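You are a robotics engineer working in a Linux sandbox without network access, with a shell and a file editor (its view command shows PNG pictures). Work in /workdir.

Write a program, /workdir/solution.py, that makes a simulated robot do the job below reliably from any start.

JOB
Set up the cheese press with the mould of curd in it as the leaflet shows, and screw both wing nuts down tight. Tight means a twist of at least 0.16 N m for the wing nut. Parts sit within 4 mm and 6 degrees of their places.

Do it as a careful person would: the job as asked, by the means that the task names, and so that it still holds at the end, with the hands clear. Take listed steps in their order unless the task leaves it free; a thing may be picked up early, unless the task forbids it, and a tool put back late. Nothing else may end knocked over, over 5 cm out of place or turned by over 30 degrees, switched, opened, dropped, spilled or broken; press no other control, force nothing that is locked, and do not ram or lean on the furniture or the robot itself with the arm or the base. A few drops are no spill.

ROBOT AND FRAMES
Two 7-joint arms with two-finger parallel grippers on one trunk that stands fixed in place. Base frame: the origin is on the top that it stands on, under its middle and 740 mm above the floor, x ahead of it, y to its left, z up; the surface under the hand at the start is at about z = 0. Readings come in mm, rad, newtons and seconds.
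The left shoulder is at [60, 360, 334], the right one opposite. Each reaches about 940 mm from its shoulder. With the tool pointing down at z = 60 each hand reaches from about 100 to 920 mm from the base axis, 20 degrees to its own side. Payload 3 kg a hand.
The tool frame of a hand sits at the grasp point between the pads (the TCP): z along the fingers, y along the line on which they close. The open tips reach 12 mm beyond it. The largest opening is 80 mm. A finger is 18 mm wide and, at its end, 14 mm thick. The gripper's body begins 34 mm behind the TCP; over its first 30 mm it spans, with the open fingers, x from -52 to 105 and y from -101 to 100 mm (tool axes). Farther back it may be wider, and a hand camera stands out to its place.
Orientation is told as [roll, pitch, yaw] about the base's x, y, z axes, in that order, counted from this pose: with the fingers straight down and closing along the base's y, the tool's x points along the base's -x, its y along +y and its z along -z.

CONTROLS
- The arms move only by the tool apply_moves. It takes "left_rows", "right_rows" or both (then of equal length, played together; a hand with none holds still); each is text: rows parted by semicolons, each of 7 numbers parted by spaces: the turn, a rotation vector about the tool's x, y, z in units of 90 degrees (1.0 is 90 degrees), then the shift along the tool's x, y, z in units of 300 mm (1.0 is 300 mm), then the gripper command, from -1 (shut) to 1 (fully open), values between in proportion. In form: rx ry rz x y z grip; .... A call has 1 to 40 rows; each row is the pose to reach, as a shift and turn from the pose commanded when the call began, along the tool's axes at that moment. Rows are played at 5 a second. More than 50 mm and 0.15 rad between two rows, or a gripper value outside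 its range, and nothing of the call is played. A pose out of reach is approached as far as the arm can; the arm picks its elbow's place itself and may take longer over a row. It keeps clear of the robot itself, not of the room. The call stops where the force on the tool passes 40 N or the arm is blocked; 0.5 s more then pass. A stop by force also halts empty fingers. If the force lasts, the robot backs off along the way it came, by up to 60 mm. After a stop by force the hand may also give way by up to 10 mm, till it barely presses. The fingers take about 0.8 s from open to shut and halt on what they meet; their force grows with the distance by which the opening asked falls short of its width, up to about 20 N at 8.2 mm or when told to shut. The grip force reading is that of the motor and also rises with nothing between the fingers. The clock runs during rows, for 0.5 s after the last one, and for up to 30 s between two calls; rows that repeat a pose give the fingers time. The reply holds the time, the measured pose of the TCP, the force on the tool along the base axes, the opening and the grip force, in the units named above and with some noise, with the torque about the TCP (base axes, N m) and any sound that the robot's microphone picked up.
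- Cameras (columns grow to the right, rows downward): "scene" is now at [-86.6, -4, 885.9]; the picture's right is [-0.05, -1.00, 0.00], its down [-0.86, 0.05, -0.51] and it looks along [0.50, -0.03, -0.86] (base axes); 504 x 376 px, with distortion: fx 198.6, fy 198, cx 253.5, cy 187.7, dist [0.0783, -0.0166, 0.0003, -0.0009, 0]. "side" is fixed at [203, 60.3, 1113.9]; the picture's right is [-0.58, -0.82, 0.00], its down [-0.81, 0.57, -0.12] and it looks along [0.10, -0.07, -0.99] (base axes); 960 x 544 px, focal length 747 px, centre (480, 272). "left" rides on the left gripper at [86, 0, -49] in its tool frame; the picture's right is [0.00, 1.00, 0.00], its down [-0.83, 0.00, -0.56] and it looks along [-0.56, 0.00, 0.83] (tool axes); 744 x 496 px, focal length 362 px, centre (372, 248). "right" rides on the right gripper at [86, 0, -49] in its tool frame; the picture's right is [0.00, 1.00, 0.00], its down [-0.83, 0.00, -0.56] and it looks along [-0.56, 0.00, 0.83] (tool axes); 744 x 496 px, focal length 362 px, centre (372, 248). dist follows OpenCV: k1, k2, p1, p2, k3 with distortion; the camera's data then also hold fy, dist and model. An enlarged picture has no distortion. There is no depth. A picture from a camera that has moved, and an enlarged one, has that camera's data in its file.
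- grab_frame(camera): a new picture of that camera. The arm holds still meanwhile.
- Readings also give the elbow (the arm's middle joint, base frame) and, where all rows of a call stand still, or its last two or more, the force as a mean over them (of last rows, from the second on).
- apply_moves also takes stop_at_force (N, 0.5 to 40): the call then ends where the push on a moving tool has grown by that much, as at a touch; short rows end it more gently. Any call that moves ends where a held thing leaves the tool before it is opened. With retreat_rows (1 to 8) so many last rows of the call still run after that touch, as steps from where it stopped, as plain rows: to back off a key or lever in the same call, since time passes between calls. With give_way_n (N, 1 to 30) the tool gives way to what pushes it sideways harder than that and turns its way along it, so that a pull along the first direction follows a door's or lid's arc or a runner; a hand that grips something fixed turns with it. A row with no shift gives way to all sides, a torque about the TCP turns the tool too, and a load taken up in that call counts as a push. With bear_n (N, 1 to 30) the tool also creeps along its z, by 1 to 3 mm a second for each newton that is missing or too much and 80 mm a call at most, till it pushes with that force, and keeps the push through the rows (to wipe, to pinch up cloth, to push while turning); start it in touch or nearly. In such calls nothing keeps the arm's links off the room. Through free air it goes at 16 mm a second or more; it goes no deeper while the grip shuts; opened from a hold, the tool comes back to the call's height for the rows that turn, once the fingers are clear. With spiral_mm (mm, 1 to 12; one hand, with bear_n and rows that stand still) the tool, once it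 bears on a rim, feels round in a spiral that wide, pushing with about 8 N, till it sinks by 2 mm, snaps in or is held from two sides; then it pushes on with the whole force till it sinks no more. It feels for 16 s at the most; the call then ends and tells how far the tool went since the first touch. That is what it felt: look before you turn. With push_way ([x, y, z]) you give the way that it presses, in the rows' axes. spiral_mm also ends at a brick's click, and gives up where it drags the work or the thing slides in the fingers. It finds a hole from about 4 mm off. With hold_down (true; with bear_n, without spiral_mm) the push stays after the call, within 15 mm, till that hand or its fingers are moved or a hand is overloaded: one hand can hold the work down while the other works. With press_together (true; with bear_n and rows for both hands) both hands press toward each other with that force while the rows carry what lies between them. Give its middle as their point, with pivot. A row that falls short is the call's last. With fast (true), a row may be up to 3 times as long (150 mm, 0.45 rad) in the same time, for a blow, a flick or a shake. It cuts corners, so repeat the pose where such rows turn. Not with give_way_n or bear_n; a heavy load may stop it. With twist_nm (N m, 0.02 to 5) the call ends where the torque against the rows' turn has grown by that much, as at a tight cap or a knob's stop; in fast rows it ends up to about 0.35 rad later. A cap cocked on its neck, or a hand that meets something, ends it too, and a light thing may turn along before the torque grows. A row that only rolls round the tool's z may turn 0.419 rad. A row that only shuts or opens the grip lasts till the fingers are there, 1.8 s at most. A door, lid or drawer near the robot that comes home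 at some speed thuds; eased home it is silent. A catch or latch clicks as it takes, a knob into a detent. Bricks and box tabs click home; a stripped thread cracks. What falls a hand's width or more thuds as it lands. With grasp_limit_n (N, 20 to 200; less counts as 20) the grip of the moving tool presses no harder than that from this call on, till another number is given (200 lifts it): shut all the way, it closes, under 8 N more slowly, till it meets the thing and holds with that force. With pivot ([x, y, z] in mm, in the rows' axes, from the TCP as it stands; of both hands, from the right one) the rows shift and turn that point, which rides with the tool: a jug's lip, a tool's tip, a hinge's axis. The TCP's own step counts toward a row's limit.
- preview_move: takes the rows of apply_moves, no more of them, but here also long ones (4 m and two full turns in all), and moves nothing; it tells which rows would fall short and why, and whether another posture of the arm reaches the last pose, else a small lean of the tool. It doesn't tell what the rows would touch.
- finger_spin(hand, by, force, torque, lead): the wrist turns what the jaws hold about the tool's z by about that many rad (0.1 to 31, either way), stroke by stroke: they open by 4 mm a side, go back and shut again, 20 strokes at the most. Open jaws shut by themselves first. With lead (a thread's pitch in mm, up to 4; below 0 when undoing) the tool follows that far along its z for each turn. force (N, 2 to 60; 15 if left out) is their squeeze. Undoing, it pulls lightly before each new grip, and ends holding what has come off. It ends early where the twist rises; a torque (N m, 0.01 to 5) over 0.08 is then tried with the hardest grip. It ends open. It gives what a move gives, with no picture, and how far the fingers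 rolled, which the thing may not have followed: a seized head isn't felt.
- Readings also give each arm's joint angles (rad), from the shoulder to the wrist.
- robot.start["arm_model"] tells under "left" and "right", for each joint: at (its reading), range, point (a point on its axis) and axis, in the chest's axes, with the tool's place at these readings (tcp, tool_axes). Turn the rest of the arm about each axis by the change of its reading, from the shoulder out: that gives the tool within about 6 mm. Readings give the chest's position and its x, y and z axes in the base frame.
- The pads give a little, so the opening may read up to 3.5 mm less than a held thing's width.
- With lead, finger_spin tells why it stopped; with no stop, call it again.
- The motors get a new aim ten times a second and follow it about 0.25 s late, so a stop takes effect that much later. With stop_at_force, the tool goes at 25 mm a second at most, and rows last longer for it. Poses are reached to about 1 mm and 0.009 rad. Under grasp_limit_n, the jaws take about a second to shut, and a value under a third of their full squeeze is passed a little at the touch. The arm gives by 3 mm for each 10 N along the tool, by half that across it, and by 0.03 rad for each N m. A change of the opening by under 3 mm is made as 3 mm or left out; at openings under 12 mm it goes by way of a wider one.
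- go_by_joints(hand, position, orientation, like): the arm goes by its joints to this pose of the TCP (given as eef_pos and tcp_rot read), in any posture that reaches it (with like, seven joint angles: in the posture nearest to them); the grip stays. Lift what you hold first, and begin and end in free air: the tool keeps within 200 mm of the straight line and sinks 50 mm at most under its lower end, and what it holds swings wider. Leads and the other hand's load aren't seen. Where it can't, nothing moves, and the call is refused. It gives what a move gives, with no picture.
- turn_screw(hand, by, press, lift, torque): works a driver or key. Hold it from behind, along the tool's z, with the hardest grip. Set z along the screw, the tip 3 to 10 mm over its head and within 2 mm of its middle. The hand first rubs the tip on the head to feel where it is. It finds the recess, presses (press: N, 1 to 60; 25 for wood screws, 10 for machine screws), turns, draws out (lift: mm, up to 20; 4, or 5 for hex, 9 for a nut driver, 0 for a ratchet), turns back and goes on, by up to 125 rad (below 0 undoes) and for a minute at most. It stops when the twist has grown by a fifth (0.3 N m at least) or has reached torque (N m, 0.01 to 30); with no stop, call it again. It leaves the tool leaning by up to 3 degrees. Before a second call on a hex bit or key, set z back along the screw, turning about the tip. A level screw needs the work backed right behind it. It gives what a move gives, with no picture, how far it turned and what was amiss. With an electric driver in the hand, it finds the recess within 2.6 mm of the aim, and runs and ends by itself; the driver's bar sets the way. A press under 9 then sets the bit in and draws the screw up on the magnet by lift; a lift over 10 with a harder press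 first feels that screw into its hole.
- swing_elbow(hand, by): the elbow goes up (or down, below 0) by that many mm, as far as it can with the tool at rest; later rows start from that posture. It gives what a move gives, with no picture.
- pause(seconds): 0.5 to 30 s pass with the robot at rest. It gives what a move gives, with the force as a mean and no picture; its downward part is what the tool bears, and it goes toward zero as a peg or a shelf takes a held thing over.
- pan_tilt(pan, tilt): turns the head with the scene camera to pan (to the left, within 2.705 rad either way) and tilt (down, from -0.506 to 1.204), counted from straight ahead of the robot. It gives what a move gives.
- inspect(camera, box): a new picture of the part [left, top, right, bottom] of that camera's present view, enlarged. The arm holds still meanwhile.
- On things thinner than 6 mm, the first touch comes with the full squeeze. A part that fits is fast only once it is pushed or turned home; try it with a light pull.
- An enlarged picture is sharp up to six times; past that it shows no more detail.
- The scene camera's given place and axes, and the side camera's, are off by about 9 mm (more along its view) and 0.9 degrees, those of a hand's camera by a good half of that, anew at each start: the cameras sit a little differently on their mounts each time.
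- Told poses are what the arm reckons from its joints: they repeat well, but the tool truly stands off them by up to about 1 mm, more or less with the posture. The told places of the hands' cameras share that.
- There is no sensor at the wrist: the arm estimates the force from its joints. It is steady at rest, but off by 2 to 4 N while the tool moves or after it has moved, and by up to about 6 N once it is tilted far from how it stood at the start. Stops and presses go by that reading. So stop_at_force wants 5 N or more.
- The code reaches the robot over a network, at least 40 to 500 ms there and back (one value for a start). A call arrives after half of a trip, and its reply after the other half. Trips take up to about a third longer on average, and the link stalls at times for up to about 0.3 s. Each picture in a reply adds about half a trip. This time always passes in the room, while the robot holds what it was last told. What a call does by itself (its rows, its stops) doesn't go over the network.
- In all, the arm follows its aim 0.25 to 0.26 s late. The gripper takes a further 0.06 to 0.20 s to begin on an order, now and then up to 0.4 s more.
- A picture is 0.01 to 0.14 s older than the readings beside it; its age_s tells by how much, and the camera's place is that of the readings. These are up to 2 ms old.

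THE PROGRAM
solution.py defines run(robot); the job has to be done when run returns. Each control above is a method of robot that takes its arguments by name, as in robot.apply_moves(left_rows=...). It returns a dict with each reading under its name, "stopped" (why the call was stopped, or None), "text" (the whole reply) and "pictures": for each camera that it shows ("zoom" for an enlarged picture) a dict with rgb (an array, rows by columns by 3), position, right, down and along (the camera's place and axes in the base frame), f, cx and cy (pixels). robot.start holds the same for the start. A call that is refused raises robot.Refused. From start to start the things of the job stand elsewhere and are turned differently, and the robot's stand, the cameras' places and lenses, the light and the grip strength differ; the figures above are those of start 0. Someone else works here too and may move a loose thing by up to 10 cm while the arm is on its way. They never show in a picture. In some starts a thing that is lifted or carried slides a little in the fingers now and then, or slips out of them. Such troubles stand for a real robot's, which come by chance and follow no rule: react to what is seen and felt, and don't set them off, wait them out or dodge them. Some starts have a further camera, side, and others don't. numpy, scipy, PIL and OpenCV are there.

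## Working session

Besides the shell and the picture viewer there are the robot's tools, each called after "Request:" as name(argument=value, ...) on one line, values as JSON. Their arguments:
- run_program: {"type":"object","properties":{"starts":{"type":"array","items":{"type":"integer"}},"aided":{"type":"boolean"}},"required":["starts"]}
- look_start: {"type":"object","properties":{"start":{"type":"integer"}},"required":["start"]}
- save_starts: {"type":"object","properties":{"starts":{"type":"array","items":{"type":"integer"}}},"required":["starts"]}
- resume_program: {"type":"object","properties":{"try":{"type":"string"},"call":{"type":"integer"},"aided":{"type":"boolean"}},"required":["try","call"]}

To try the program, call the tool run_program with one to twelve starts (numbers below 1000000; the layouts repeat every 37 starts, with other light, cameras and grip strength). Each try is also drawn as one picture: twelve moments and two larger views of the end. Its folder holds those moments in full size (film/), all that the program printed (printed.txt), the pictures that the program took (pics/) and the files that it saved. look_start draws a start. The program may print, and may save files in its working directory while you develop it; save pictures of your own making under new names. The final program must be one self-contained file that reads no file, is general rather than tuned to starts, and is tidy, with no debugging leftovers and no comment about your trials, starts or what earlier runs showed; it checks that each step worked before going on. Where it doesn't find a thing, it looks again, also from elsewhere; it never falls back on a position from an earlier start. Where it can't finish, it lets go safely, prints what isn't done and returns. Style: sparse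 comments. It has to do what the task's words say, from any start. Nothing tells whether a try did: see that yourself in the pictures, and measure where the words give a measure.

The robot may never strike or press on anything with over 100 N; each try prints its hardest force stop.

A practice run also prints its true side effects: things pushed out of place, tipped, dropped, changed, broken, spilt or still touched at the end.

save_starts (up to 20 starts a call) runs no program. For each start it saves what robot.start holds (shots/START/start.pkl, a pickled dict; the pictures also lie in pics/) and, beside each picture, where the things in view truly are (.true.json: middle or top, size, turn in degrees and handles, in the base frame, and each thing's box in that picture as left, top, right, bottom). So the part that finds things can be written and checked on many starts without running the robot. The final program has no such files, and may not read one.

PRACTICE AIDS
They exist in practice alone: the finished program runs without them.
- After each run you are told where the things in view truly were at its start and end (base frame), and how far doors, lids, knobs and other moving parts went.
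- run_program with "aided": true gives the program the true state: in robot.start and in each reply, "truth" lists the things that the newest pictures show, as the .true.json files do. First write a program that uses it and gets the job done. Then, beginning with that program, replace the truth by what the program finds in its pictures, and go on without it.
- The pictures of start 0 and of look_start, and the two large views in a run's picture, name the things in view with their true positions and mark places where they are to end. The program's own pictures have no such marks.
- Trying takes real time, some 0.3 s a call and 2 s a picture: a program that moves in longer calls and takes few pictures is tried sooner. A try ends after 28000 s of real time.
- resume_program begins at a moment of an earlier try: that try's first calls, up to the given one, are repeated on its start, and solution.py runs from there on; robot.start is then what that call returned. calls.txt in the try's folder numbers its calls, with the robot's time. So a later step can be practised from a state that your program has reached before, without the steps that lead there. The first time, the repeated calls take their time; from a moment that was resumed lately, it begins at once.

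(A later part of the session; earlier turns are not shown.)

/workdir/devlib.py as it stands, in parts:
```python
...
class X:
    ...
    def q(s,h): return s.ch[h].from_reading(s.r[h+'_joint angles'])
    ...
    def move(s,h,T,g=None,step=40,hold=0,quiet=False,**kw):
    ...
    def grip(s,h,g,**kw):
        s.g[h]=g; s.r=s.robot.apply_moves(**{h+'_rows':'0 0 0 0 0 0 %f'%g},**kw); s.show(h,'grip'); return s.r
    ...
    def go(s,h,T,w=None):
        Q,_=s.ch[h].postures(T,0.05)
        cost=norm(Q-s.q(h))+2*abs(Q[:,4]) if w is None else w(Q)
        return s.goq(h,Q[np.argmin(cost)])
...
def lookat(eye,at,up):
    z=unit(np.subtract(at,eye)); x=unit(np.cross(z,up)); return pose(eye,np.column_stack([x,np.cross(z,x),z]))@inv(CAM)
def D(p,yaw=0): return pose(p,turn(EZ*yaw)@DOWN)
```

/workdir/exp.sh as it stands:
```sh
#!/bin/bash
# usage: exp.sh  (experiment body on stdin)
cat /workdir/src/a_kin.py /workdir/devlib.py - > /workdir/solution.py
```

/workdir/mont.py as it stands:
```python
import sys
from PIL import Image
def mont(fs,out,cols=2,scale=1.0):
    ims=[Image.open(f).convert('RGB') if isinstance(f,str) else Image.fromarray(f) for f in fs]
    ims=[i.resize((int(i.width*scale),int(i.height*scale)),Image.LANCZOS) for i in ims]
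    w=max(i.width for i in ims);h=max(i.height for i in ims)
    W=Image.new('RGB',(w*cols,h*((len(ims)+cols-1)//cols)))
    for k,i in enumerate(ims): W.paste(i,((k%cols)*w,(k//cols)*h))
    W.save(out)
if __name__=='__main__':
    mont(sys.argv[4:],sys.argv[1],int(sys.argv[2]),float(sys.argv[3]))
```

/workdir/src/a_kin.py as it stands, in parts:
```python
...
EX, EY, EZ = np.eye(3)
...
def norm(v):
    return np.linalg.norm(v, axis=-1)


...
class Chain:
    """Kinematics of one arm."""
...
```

View /workdir/v/a.png

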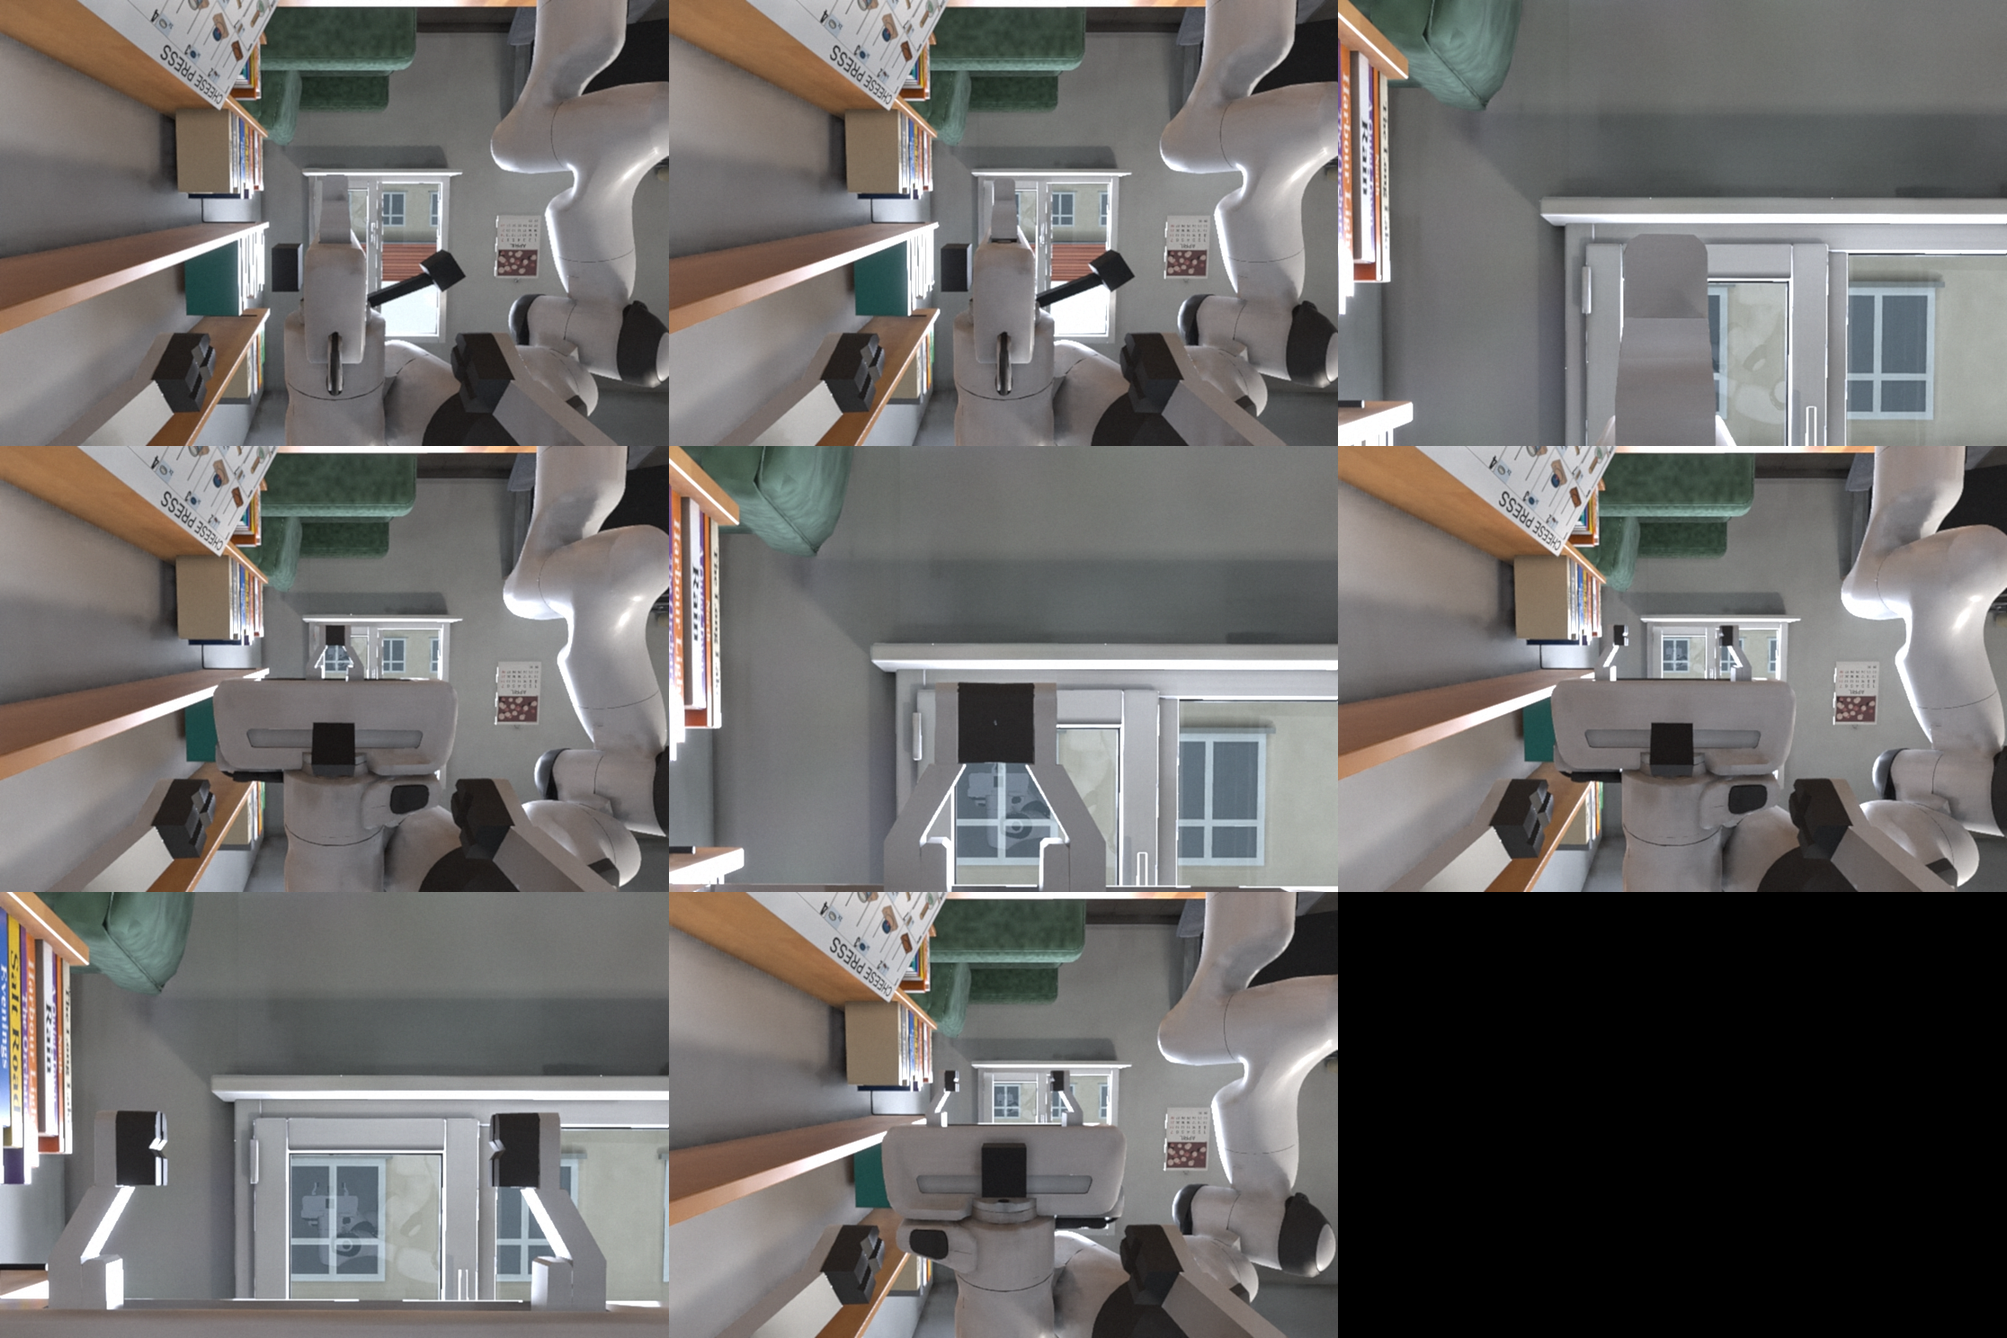

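```bash
cd /workdir
./exp.sh <<'E'
def run(robot):
    x=X(robot); np.set_printoptions(suppress=True,linewidth=150)
    def shot(h,at,size):
        c=robot.grab_frame(camera=h)['pictures'][h] if not hasattr(x,'c') or x.c[0]!=x.r['time'] else x.c[1]
        x.c=(x.r['time'],c)
        v=np.array(at)-c['position']; z=v@c['along']; u=c['cx']+c['f']*(v@c['right'])/z; w=c['cy']+c['f']*(v@c['down'])/z
        a=max(size*c['f']/z/2,62); b=a/1.5
        u=np.clip(u,a,744-a); w=np.clip(w,b,496-b)
        robot.inspect(camera=h,box=[int(u-a),int(w-b),int(u+a),int(w+b)])
    def view(h,eye,at,up):
        T=lookat(eye,at,up); x.go(h,T,lambda Q:abs(Q[:,4])+0.2*norm(Q-x.q(h)))
    x.go('left',D((450,400,330)))
    x.go('right',D((450,-330,330)))
    view('left',(330,380,300),(400,370,0),-EX)
    shot('left',(462,325,25),190); shot('left',(305,325,25),200); shot('left',(420,427,24),80); shot('left',(336,449,28),60); shot('left',(475,208,30),70)
    x.go('left',D((440,400,75),0.6))
    shot('left',(462,325,25),170); shot('left',(490,427,24),70)
    x.go('left',D((440,400,200),0.6))
    x.go('left',D((420,380,200),2.6)); x.move('left',D((420,390,75),2.6)); shot('left',(336,449,28),60); shot('left',(305,325,25),170)
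    x.move('left',D((420,390,330),2.6))
    view('right',(330,-230,300),(400,-230,0),-EX)
    shot('right',(472,-225,70),170); shot('right',(285,-220,30),150); shot('right',(366,-320,25),60); shot('right',(475,-128,30),60)
    x.go('right',D((400,-260,200),-2.6)); x.move('right',D((390,-270,130),-2.6))
    shot('right',(285,-220,30),130); shot('right',(260,-320,25),60)
    x.move('right',D((390,-270,330),-2.6))
    view('right',(300,40,400),(370,40,0),-EX)
    shot('right',(318,40,37),280); shot('right',(318,-55,37),60)
E
```

```text
(no output)
```

Request:
run_program(starts=[0])

```text
start 0: the program ran to its end; ended at 32 s after 36 calls; force stops 0; side effects: none; picture: runs/006_start0/film.png
truly, at the start (base frame, mm): cheese press frame middle [318.0, 40.0, 135.0], turned -90.0 degrees; whey dish middle [305.0, 325.0, 24.0], turned -90.0 degrees; drain plate middle [462.0, 325.0, 23.0], turned -90.0 degrees; mould of curd middle [472.0, -225.0, 55.0], turned -90.0 degrees; round follower middle [285.0, -220.0, 26.0], turned -90.0 degrees; pusher block middle [442.0, -374.0, 40.0], turned 29.0 degrees; wooden press bar middle [380.0, 208.0, 31.0], turned 0.0 degrees; metal top bar middle [380.0, -128.0, 26.0], turned 0.0 degrees; thick washer middle [260.0, -320.0, 24.0], turned -90.0 degrees; thick washer middle [366.0, -320.0, 24.0], turned -90.0 degrees; pressure spring middle [194.0, 180.0, 16.0], turned -24.0 degrees; thick washer middle [313.0, -320.0, 24.0], turned -90.0 degrees; thick washer middle [419.0, -320.0, 24.0], turned -90.0 degrees; pressure spring middle [336.0, 449.0, 28.0], turned -32.0 degrees; wing nut middle [420.0, 427.0, 24.0], turned -90.0 degrees; wing nut middle [490.0, 427.0, 24.0], turned -90.0 degrees
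truly, at the end (base frame, mm): cheese press frame middle [318.0, 40.0, 135.0], turned -90.0 degrees; whey dish middle [305.0, 325.0, 24.0], turned -90.0 degrees; drain plate middle [462.0, 325.0, 23.0], turned -90.0 degrees; mould of curd middle [472.0, -225.0, 55.0], turned -90.0 degrees; round follower middle [285.0, -220.0, 26.0], turned -90.0 degrees; pusher block middle [442.0, -374.0, 40.0], turned 29.0 degrees; wooden press bar middle [380.0, 208.0, 31.0], turned 0.0 degrees; metal top bar middle [380.0, -128.0, 26.0], turned 0.0 degrees; thick washer middle [260.0, -320.0, 24.0], turned -90.0 degrees; thick washer middle [366.0, -320.0, 24.0], turned -90.0 degrees; pressure spring middle [194.0, 180.0, 16.0], turned -24.0 degrees; thick washer middle [313.0, -320.0, 24.0], turned -90.0 degrees; thick washer middle [419.0, -320.0, 24.0], turned -90.0 degrees; pressure spring middle [336.0, 449.0, 28.0], turned -32.0 degrees; wing nut middle [420.0, 427.0, 24.0], turned -90.0 degrees; wing nut middle [490.0, 427.0, 24.0], turned -90.0 degrees
 left t 2.3 [450.2, 400.3, 330.3] [0.005, 0.0, -0.003] F [2.5, 0.2, -0.5] op 79.9 0.1 q [0.099, -0.476, 0.002, -2.557, 0.005, 2.083, 0.101] None
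   dq [-0.005 -0.001  0.003 -0.     0.006  0.001 -0.002]
goq right t 3.8 [450.1, -330.3, 329.7] [0.003, -0.002, 0.002] F [0.3, 0.3, -0.1] op 79.9 0.1 q [0.618, -0.548, -0.503, -2.553, -0.283, 2.049, 0.309] None
   dq [-0.039  0.009  0.032 -0.004  0.024  0.01  -0.023]
goq left t 4.9 [392.2, 377.2, 222.6] [-0.035, 0.366, -0.017] F [1.6, -1.4, -0.1] op 79.9 0.1 q [-0.01, -0.272, 0.066, -2.627, 0.007, 1.988, 0.058] None
   dq [ 0.008 -0.002 -0.01  -0.004 -0.001  0.003  0.005]
goq left t 7.4 [440.0, 400.0, 74.7] [-0.004, 0.002, 0.6] F [1.1, -1.4, 1.9] op 79.9 0.1 q [0.129, 0.136, -0.023, -2.772, -0.003, 2.906, -0.49] None
   dq [ 0.018  0.001 -0.018 -0.001 -0.006  0.     0.007]
goq left t 9.0 [439.9, 400.4, 200.0] [-0.004, 0.002, 0.6] F [1.6, -0.3, -1.8] op 79.9 0.0 q [0.127, -0.274, -0.021, -2.758, -0.016, 2.486, -0.48] None
   dq [ 0.028 -0.001 -0.027 -0.001 -0.019  0.001  0.017]
goq left t 11.7 [420.1, 380.2, 200.3] [-0.001, 0.0, 2.599] F [2.2, -0.2, 1.2] op 79.9 0.1 q [1.105, -0.712, -1.148, -2.761, -0.843, 2.22, -1.934] None
   dq [ 0.069 -0.081 -0.069  0.012 -0.087 -0.062  0.063]
move left t 13.1 [419.6, 389.6, 74.4] [0.0, -0.002, 2.599] F [1.8, -1.2, 0.2] op 79.9 0.0 q [1.74, -0.494, -1.909, -2.735, -1.14, 2.627, -1.724] None
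move left t 15.3 [419.3, 390.1, 330.4] [-0.001, 0.002, 2.601] F [-0.1, 0.0, -0.7] op 79.9 0.1 q [1.065, -0.908, -0.846, -2.595, -0.656, 1.831, -1.95] None
goq right t 16.7 [392.5, -229.5, 223.4] [-0.005, 0.368, -0.004] F [0.1, 0.0, -0.2] op 79.9 0.1 q [0.789, -0.234, -0.468, -2.566, 0.017, 2.008, 0.344] None
   dq [ 0.026 -0.002 -0.026  0.001 -0.01  -0.002  0.012]
goq right t 22.8 [400.0, -259.8, 199.8] [-0.002, 0.004, -2.599] F [1.2, -0.7, -0.6] op 79.9 0.0 q [0.377, -0.365, -0.101, -2.843, -0.056, 2.482, -3.358] None
   dq [ 0.028 -0.002 -0.031 -0.002 -0.015  0.004  0.01 ]
move right t 23.7 [389.6, -270.8, 130.0] [0.005, -0.004, -2.599] F [-0.1, -0.5, 0.2] op 79.9 0.1 q [0.375, -0.168, -0.126, -2.909, -0.068, 2.741, -3.368] None
move right t 25.7 [390.3, -270.2, 330.8] [-0.005, 0.002, -2.601] F [0.9, -0.4, -0.8] op 79.9 0.1 q [0.368, -0.654, -0.098, -2.684, -0.061, 2.032, -3.365] None
goq right t 32.2 [358.2, 40.1, 319.9] [0.002, 0.423, 0.002] F [1.7, -0.8, 0.2] op 79.9 0.0 q [-0.604, 0.332, 1.522, -2.044, 0.012, 1.809, 0.953] None
   dq [ 0.002 -0.037 -0.015 -0.001  0.034  0.002 -0.029]
```

```bash
cd /workdir; ls runs/006_start0/pics/*zoom.png | xargs -n1 basename | tr '\n' ' '; python3 mont.py v/a.png 3 0.9 $(ls runs/006_start0/pics/*zoom.png | head -9);  python3 mont.py v/b.png 3 0.9 $(ls runs/006_start0/pics/*zoom.png | tail -8)
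```

```text
005_zoom.png 007_zoom.png 008_zoom.png 009_zoom.png 010_zoom.png 013_zoom.png 014_zoom.png 020_zoom.png 021_zoom.png 026_zoom.png 027_zoom.png 028_zoom.png 029_zoom.png 034_zoom.png 035_zoom.png 040_zoom.png 041_zoom.png 
```

View /workdir/v/a.png

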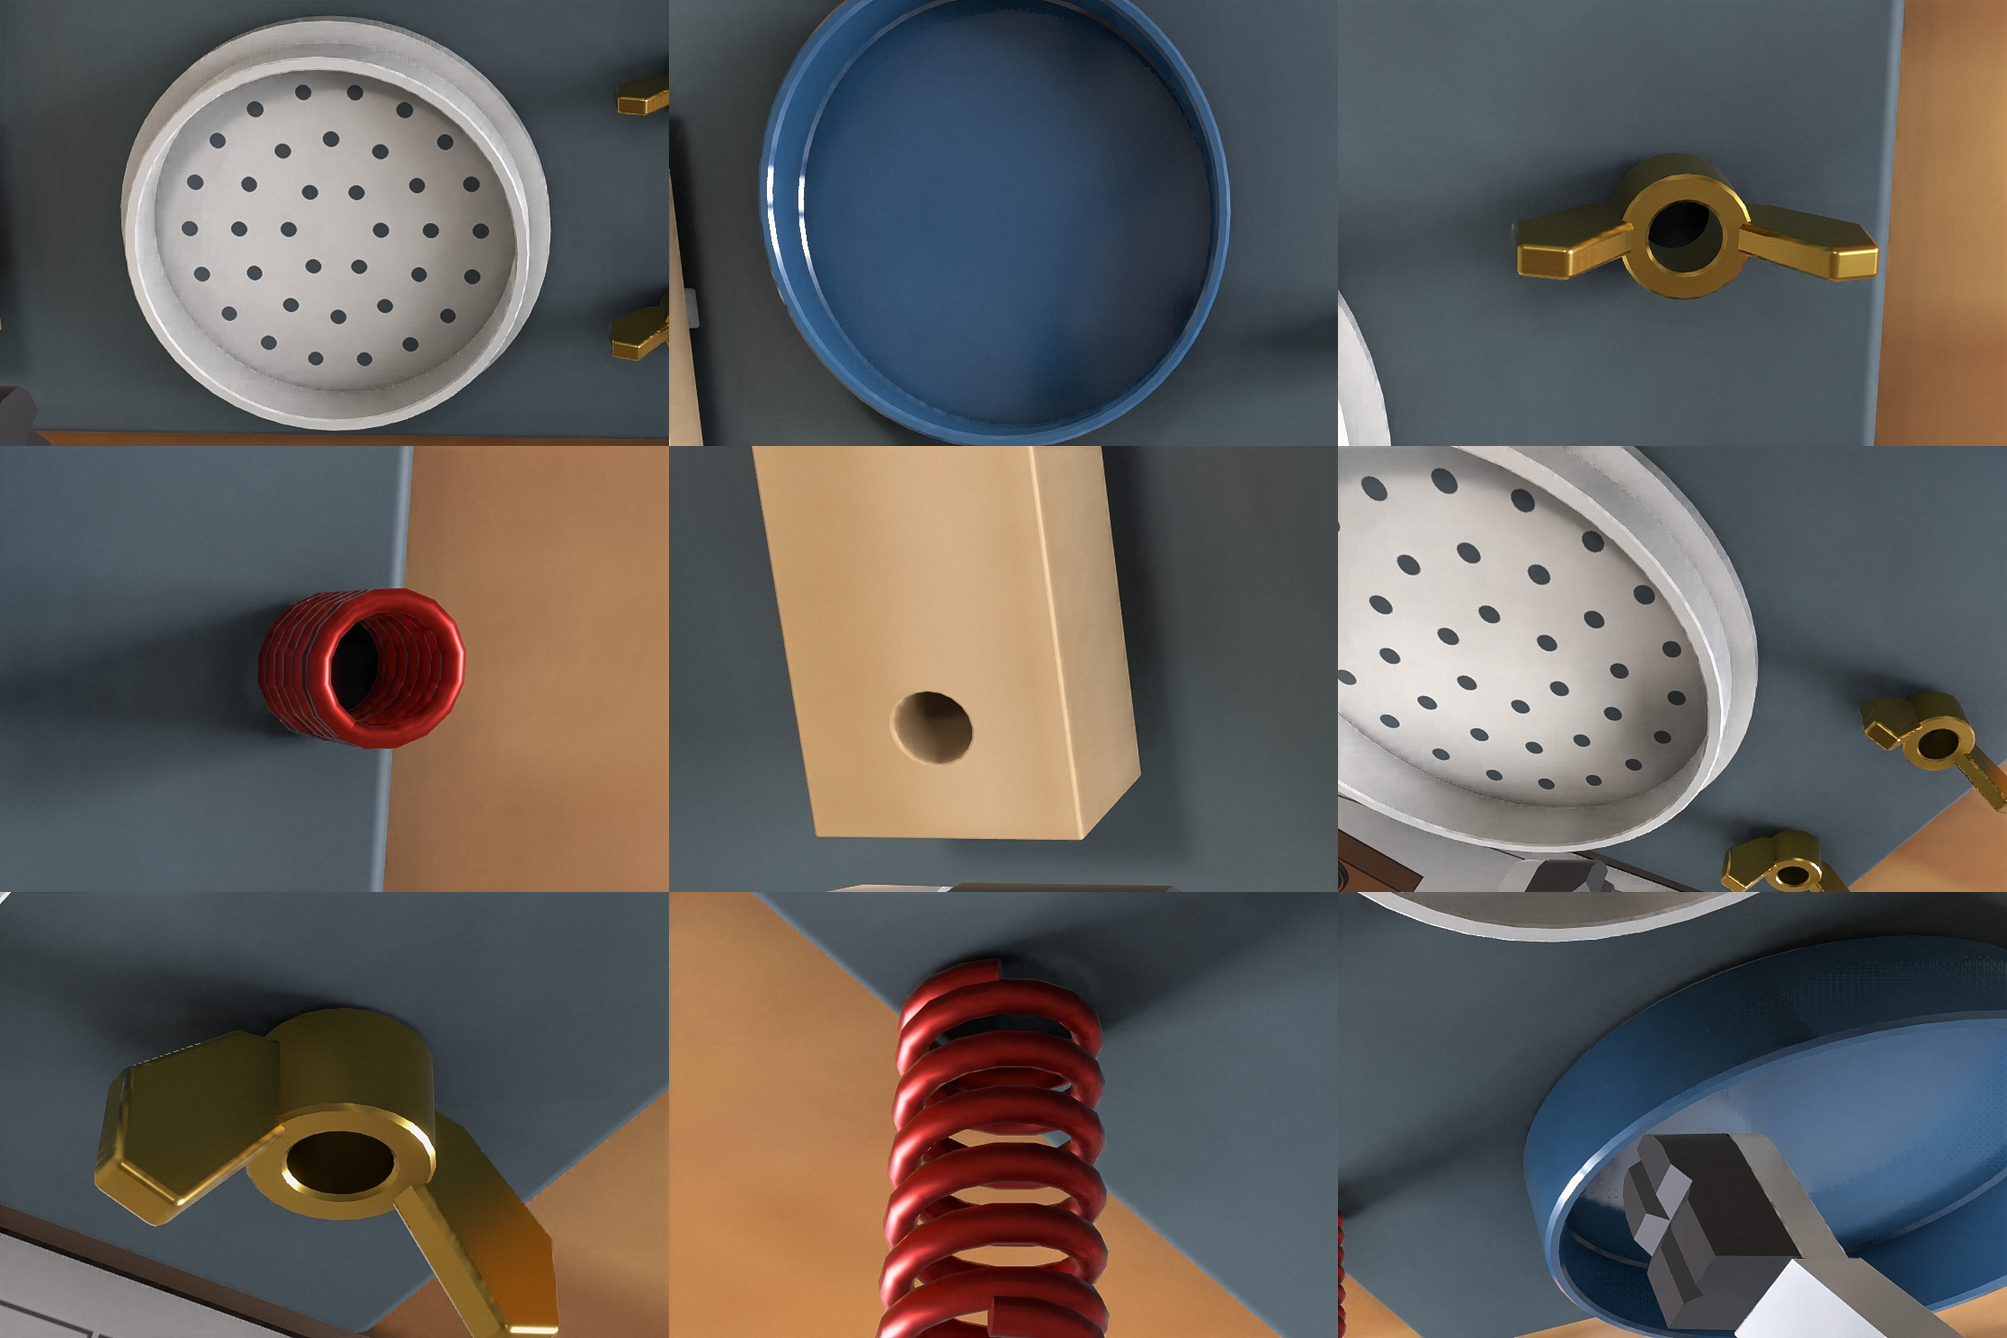

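View /workdir/v/b.png

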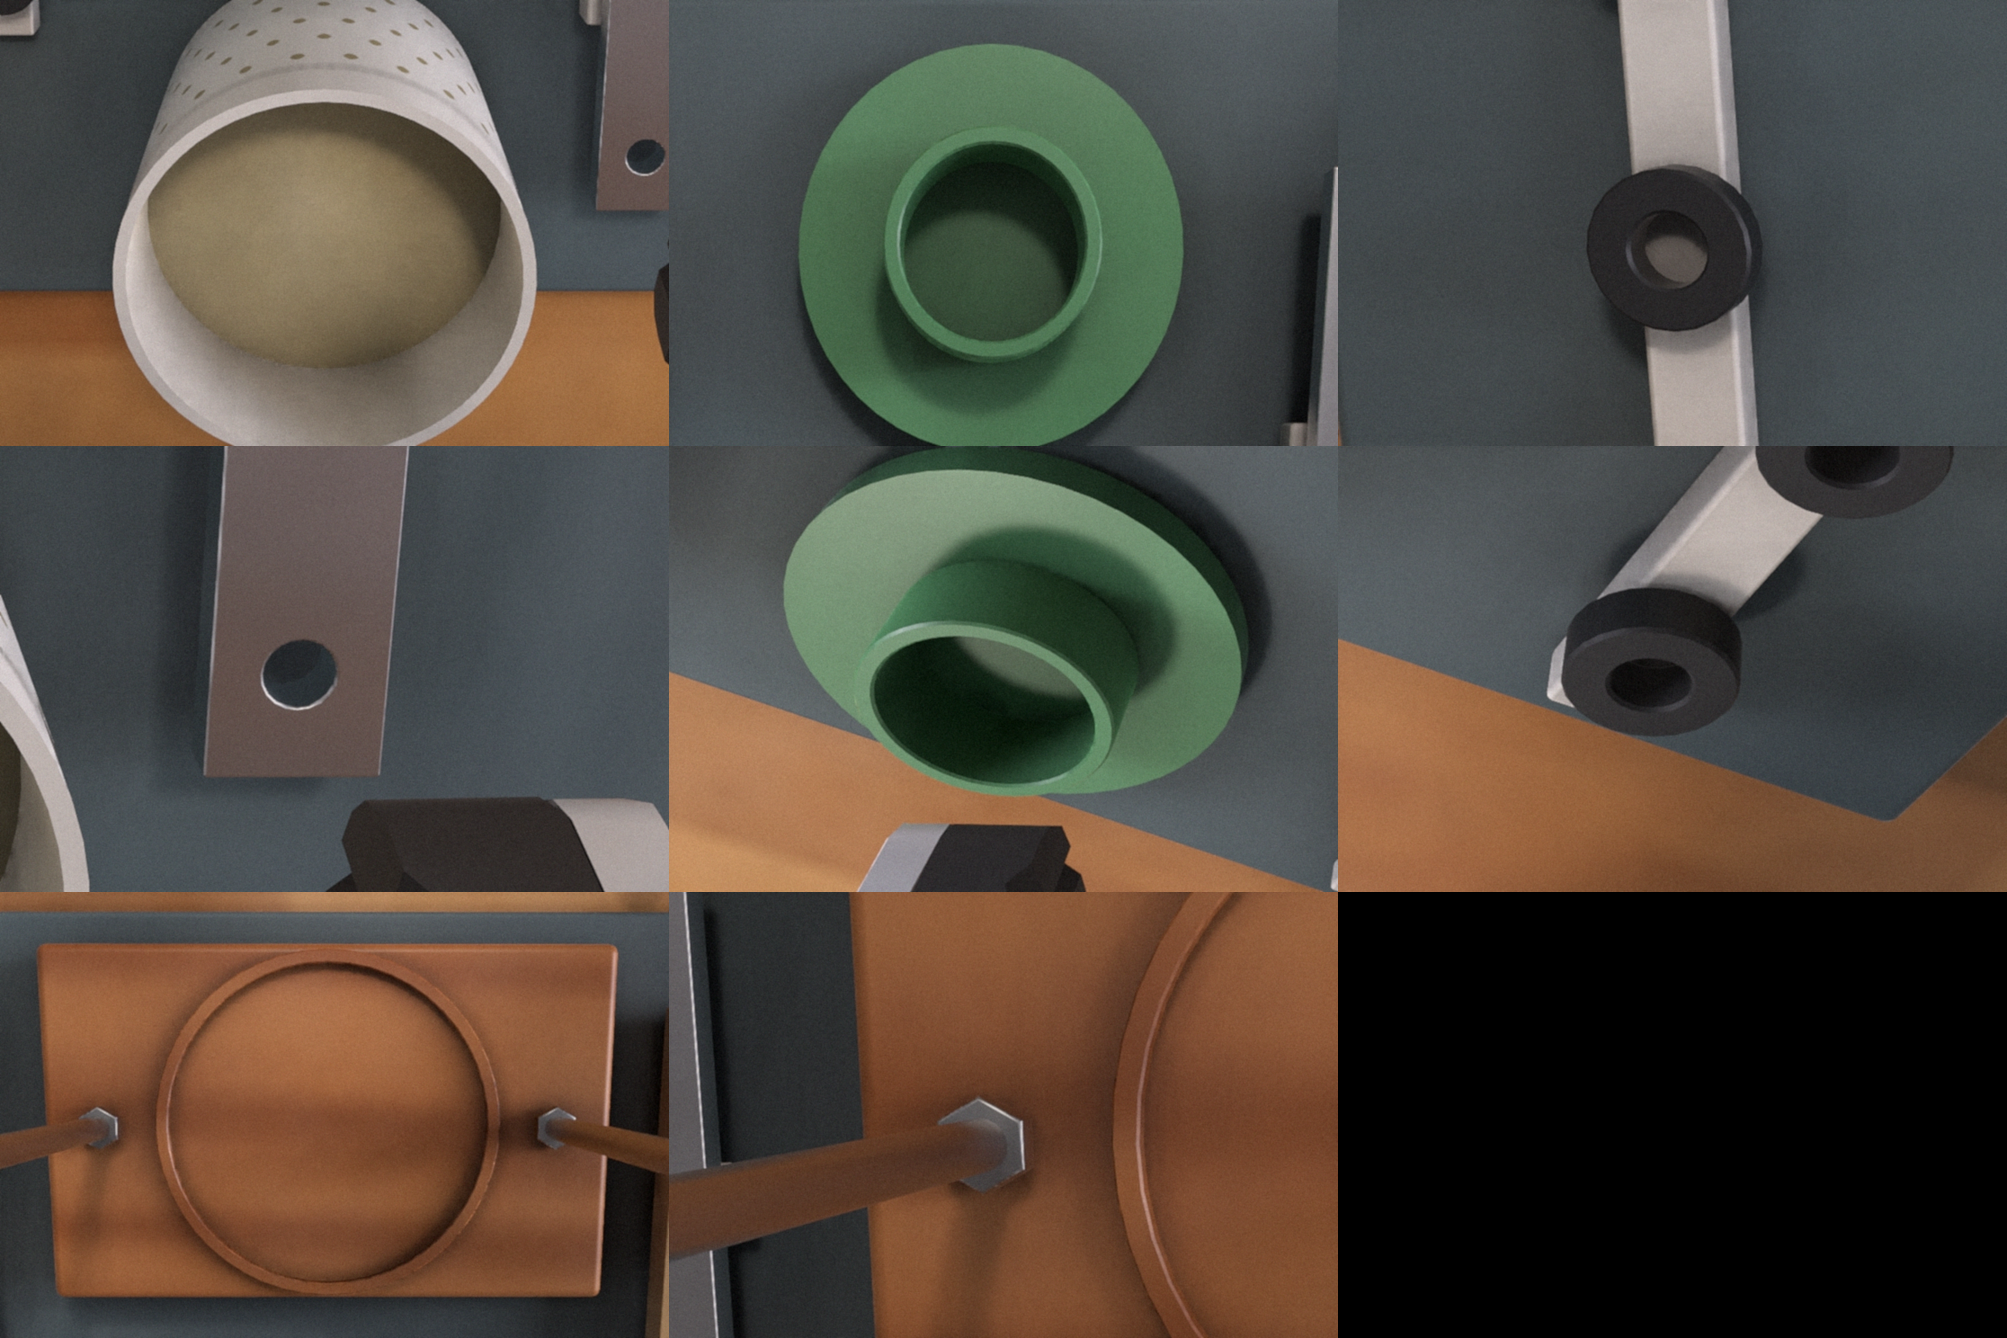

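```bash
cd /workdir
./exp.sh <<'E'
def run(robot):
    x=X(robot); np.set_printoptions(suppress=True,linewidth=150)
    G=lambda w:w/40-1
    def tr(name):
        r=robot.grab_frame(camera='side'); print('   ',[(t['centre'],t['yaw'],t['tilt']) for t in r['truth'] if name in t['name']])
    def weigh(h): r=robot.pause(seconds=1); print('    F',r[h+'_wrist_force'],r[h+'_wrist_torque'],r[h+'_opening'],r[h+'_grip_force'],r[h+'_tcp_rot'])
    def mv(h,p,yaw=0,**k): x.move(h,D(p,yaw),quiet=True,**k); x.r['stopped'] and print('STOP',x.r['stopped'])
    x.go('right',D((450,-330,330)))
    h='left'
    x.go(h,D((450,325,150)))
    print('inside grip drain'); mv(h,(462,325,70),g=G(55)); mv(h,(462,325,34),step=15); weigh(h); x.grip(h,1); mv(h,(462,325,64),step=10); weigh(h); tr('drain'); robot.grab_frame(camera=h)
    mv(h,(462,325,34),step=10); x.grip(h,G(55)); mv(h,(462,325,80)); tr('drain')
    print('wall drain'); mv(h,(462,325+53.5,70),g=G(20)); mv(h,(462,378.5,39),step=15); weigh(h); x.grip(h,-1); mv(h,(462,378.5,70),step=10); weigh(h); tr('drain'); robot.grab_frame(camera=h)
    mv(h,(462,378.5,45),step=10); x.grip(h,G(15)); mv(h,(462,378.5,90)); tr('drain')
    print('wood'); mv(h,(380,208,120),g=G(70)); mv(h,(335,208,80)); mv(h,(335,208,34),step=15); weigh(h); x.grip(h,-1); mv(h,(335,208,64),step=10); weigh(h); tr('wood'); robot.grab_frame(camera=h)
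    mv(h,(335,208,34),step=10); x.grip(h,G(60)); mv(h,(380,230,120)); mv(h,(420,427,120))
    h='right'
    print('mould wall'); mv(h,(472,-273.5,150),g=G(25)); mv(h,(472,-273.5,92),step=15); weigh(h); x.grip(h,-1); mv(h,(472,-273.5,125),step=10); weigh(h); tr('mould'); robot.grab_frame(camera=h)
    mv(h,(472,-273.5,92),step=10); x.grip(h,G(20)); mv(h,(472,-273.5,150)); tr('mould')
    print('mould inside'); mv(h,(472,-225,150),g=G(50)); mv(h,(472,-225,94),step=15); weigh(h); x.grip(h,1); mv(h,(472,-225,125),step=10); weigh(h); tr('mould')
    mv(h,(472,-225,94),step=10); x.grip(h,G(50)); mv(h,(472,-225,150)); tr('mould')
    mv(h,(450,-330,330))
    h='left'
    print('nut'); mv(h,(420,427,60),g=G(66)); mv(h,(420,427,33),step=10); x.grip(h,-1); mv(h,(420,427,70),step=10); weigh(h); tr('nut'); robot.inspect(camera=h,box=[240,320,504,496])
    mv(h,(420,427,300)); mv(h,(318,135,300)); mv(h,(318,135,286)); mv(h,(318,135,286)); weigh(h); robot.inspect(camera=h,box=[240,290,504,466])
    x.move(h,D((318,135,268)),step=3,stop_at_force=5); weigh(h); tr('nut'); tr('frame'); robot.inspect(camera=h,box=[240,320,504,496])
E
```

```text
(no output)
```

Request:
run_program(starts=[0], aided=true)

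```text
start 0: the program ran to its end; ended at 94 s after 81 calls; force stops 2, the hardest at 94 N; side effects: press frame is still touched; picture: runs/007_start0/film.png
truly, at the start (base frame, mm): cheese press frame middle [318.0, 40.0, 135.0], turned -90.0 degrees; whey dish middle [305.0, 325.0, 24.0], turned -90.0 degrees; drain plate middle [462.0, 325.0, 23.0], turned -90.0 degrees; mould of curd middle [472.0, -225.0, 55.0], turned -90.0 degrees; round follower middle [285.0, -220.0, 26.0], turned -90.0 degrees; pusher block middle [442.0, -374.0, 40.0], turned 29.0 degrees; wooden press bar middle [380.0, 208.0, 31.0], turned 0.0 degrees; metal top bar middle [380.0, -128.0, 26.0], turned 0.0 degrees; thick washer middle [260.0, -320.0, 24.0], turned -90.0 degrees; thick washer middle [366.0, -320.0, 24.0], turned -90.0 degrees; pressure spring middle [194.0, 180.0, 16.0], turned -24.0 degrees; thick washer middle [313.0, -320.0, 24.0], turned -90.0 degrees; thick washer middle [419.0, -320.0, 24.0], turned -90.0 degrees; pressure spring middle [336.0, 449.0, 28.0], turned -32.0 degrees; wing nut middle [420.0, 427.0, 24.0], turned -90.0 degrees; wing nut middle [490.0, 427.0, 24.0], turned -90.0 degrees
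truly, at the end (base frame, mm): cheese press frame middle [312.0, 41.0, 135.0], turned -89.0 degrees; whey dish middle [305.0, 325.0, 24.0], turned -90.0 degrees; drain plate middle [462.0, 326.0, 23.0], turned -91.0 degrees; mould of curd middle [473.0, -225.0, 55.0], turned -91.0 degrees; round follower middle [285.0, -220.0, 26.0], turned -90.0 degrees; pusher block middle [442.0, -374.0, 40.0], turned 29.0 degrees; wooden press bar middle [379.0, 216.0, 31.0], turned -3.0 degrees; metal top bar middle [380.0, -128.0, 26.0], turned 0.0 degrees; thick washer middle [260.0, -320.0, 24.0], turned -90.0 degrees; thick washer middle [366.0, -320.0, 24.0], turned -90.0 degrees; pressure spring middle [194.0, 180.0, 16.0], turned -24.0 degrees; thick washer middle [313.0, -320.0, 24.0], turned -90.0 degrees; thick washer middle [419.0, -320.0, 24.0], turned -90.0 degrees; pressure spring middle [336.0, 449.0, 28.0], turned -32.0 degrees; wing nut middle [418.0, 428.0, 24.0], turned -90.0 degrees; wing nut middle [490.0, 427.0, 24.0], turned -90.0 degrees
.091, 3.041, -0.576] None
    F [4.1, -0.6, 1.5] [-0.02, 0.52, 0.08] 0.0 15.6 [-0.009, 0.007, 0.001]
    [([380.0, 208.0, 31.0], 0.0, 0)]
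STOP stopped in row 3 (left hand): the force on the tool passed its limit at 60 N (the readings are from after the stop); the commanded pose is now the measured one
grip left t 42.7 [335.8, 207.7, 53.0] [-0.004, 0.008, 0.0] F [1.5, -0.7, 1.5] op 59.7 0.1 q [-0.29, 0.122, -0.161, -2.951, 0.169, 3.065, -0.618] None
mould wall
    F [0.0, -0.7, 0.9] [0.03, -0.29, 0.08] 25.1 0.1 [0.0, 0.0, 0.0]
grip right t 51.2 [472.0, -273.4, 91.5] [0.002, 0.0, 0.002] F [-1.3, -1.3, 1.0] op 4.0 20.3 q [0.716, 0.171, -0.463, -2.653, 0.232, 2.798, 0.037] None
    F [1.0, 1.0, -4.6] [-0.32, -0.05, -0.11] 3.6 20.1 [-0.007, 0.0, 0.0]
    [([472.0, -226.0, 88.0], -90.0, 1)]
grip right t 56.7 [471.8, -273.1, 91.8] [0.004, 0.0, -0.002] F [1.1, -0.8, 0.3] op 19.8 0.1 q [0.782, 0.176, -0.522, -2.651, 0.271, 2.795, 0.014] None
    [([473.0, -225.0, 55.0], -91.0, 0)]
mould inside
    F [0.1, -0.7, 0.4] [0.03, -0.11, -0.03] 49.8 0.1 [0.003, 0.004, 0.0]
grip right t 67.2 [471.8, -225.1, 93.9] [0.005, 0.004, 0.0] F [1.2, -0.4, -1.2] op 66.0 0.1 q [0.822, 0.19, -0.461, -2.611, 0.25, 2.77, 0.133] None
    F [-0.2, -0.1, -4.8] [-0.13, -0.2, -0.15] 66.0 0.0 [0.003, 0.004, 0.0]
    [([472.0, -225.0, 85.0], -91.0, 0)]
grip right t 72.7 [472.0, -225.0, 95.5] [-0.002, -0.004, 0.0] F [0.0, -0.3, -1.2] op 49.8 0.2 q [0.822, 0.185, -0.464, -2.615, 0.225, 2.775, 0.155] None
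    [([473.0, -225.0, 55.0], -91.0, 0)]
nut
grip left t 79.2 [421.2, 427.3, 33.0] [0.0, 0.0, 0.004] F [2.1, -1.1, 1.3] op 49.5 19.5 q [0.143, 0.274, 0.023, -2.784, -0.068, 3.058, 0.23] None
STOP stopped in row 4 (left hand): the held thing left the tool; the commanded pose is now the measured one
    F [1.2, -0.3, -1.0] [0.09, 0.3, -0.17] 0.0 15.9 [0.002, -0.002, -0.006]
    [([418.0, 428.0, 24.0], -90.0, 0), ([490.0, 427.0, 24.0], -90.0, 0)]
    F [1.0, 0.4, 1.1] [-0.01, 0.31, -0.08] 0.0 15.3 [-0.003, 0.0, -0.003]
move left t 91.8 [318.1, 134.9, 269.8] [0.005, 0.0, 0.005] F [2.0, -1.3, 2.0] op 0.0 16.0 q [-0.265, -0.625, -0.468, -2.78, -0.321, 2.18, -0.469] stopped in row 7 (left hand): the force on the tool changed by as much as was asked; the commanded pose now lies on the row's line, as far along as the tool got
    F [1.6, -1.3, 1.7] [0.1, 0.29, -0.03] 0.0 15.6 [0.005, 0.0, 0.005]
    [([418.0, 428.0, 24.0], -90.0, 0), ([490.0, 427.0, 24.0], -90.0, 0)]
    [([312.0, 41.0, 135.0], -89.0, 0)]
```

```bash
cd /workdir; head -22 runs/007_start0/printed.txt | cut -c1-230;  python3 mont.py v/a.png 3 0.8 $(ls runs/007_start0/pics/*_left.png runs/007_start0/pics/*_right.png | grep -v 000_)
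```

```text
goq right t 1.6 [450.0, -330.5, 329.5] [0.003, -0.002, 0.003] F [0.8, 0.4, -0.1] op 79.9 0.0 q [0.618, -0.548, -0.503, -2.553, -0.283, 2.049, 0.307] None
   dq [-0.039  0.009  0.032 -0.004  0.024  0.01  -0.025]
goq left t 4.0 [450.0, 325.4, 150.3] [-0.003, -0.005, -0.002] F [0.7, -1.1, -0.7] op 79.9 0.0 q [-0.108, -0.105, 0.021, -2.758, -0.002, 2.659, -0.086] None
   dq [ 0.029 -0.003 -0.029 -0.005 -0.013  0.008  0.011]
inside grip drain
    F [1.8, -0.3, -0.1] [0.13, 0.17, 0.0] 55.1 0.0 [0.005, 0.0, 0.005]
grip left t 13.4 [462.0, 325.0, 34.2] [0.007, 0.0, 0.005] F [2.0, -0.4, -0.3] op 73.3 0.1 q [-0.117, 0.316, 0.024, -2.674, -0.009, 2.99, -0.091] None
    F [0.9, -1.5, -1.3] [0.23, 0.15, -0.3] 73.3 0.0 [-0.003, 0.0, -0.003]
    [([462.0, 325.0, 53.0], -90.0, 1)]
grip left t 19.1 [462.5, 325.2, 33.1] [0.003, 0.002, 0.006] F [1.9, -0.6, -1.3] op 55.1 0.1 q [-0.112, 0.321, 0.019, -2.672, -0.019, 2.992, -0.08] None
    [([463.0, 325.0, 23.0], -90.0, 0)]
wall drain
    F [0.1, 0.2, 1.5] [-0.06, -0.05, -0.11] 20.1 0.1 [-0.003, 0.0, 0.002]
grip left t 24.7 [461.5, 378.9, 38.6] [-0.003, 0.0, 0.002] F [-0.2, 0.4, 1.7] op 4.0 20.1 q [0.009, 0.298, 0.024, -2.684, -0.065, 2.983, 0.094] None
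    F [-0.5, 0.3, -0.8] [-0.02, 0.0, -0.19] 4.0 20.1 [0.0, 0.003, -0.004]
    [([462.0, 326.0, 55.0], -92.0, 0)]
grip left t 29.9 [461.8, 378.0, 44.9] [0.002, -0.002, 0.005] F [1.2, -0.8, 0.5] op 14.9 0.0 q [-0.005, 0.278, 0.038, -2.69, -0.052, 2.969, 0.077] None
    [([462.0, 326.0, 23.0], -91.0, 0)]
wood
STOP stopped in row 4 (left hand): the force on the tool passed its limit at 94 N (the readings are from after the stop); the commanded pose is now the measured one
    F [1.6, 0.2, -0.2] [-0.09, 0.28, 0.02] 72.3 0.1 [-0.005, 0.014, 0.018]
grip left t 37.8 [336.4, 207.7, 57.6] [-0.005, 0.014, 0.018] F [1.7, 0.2, -0.3] op 0.0 14.8 q [-0.271, 0.099, -0.199, -2.953, 0.091, 3.041, -0.576] None
```

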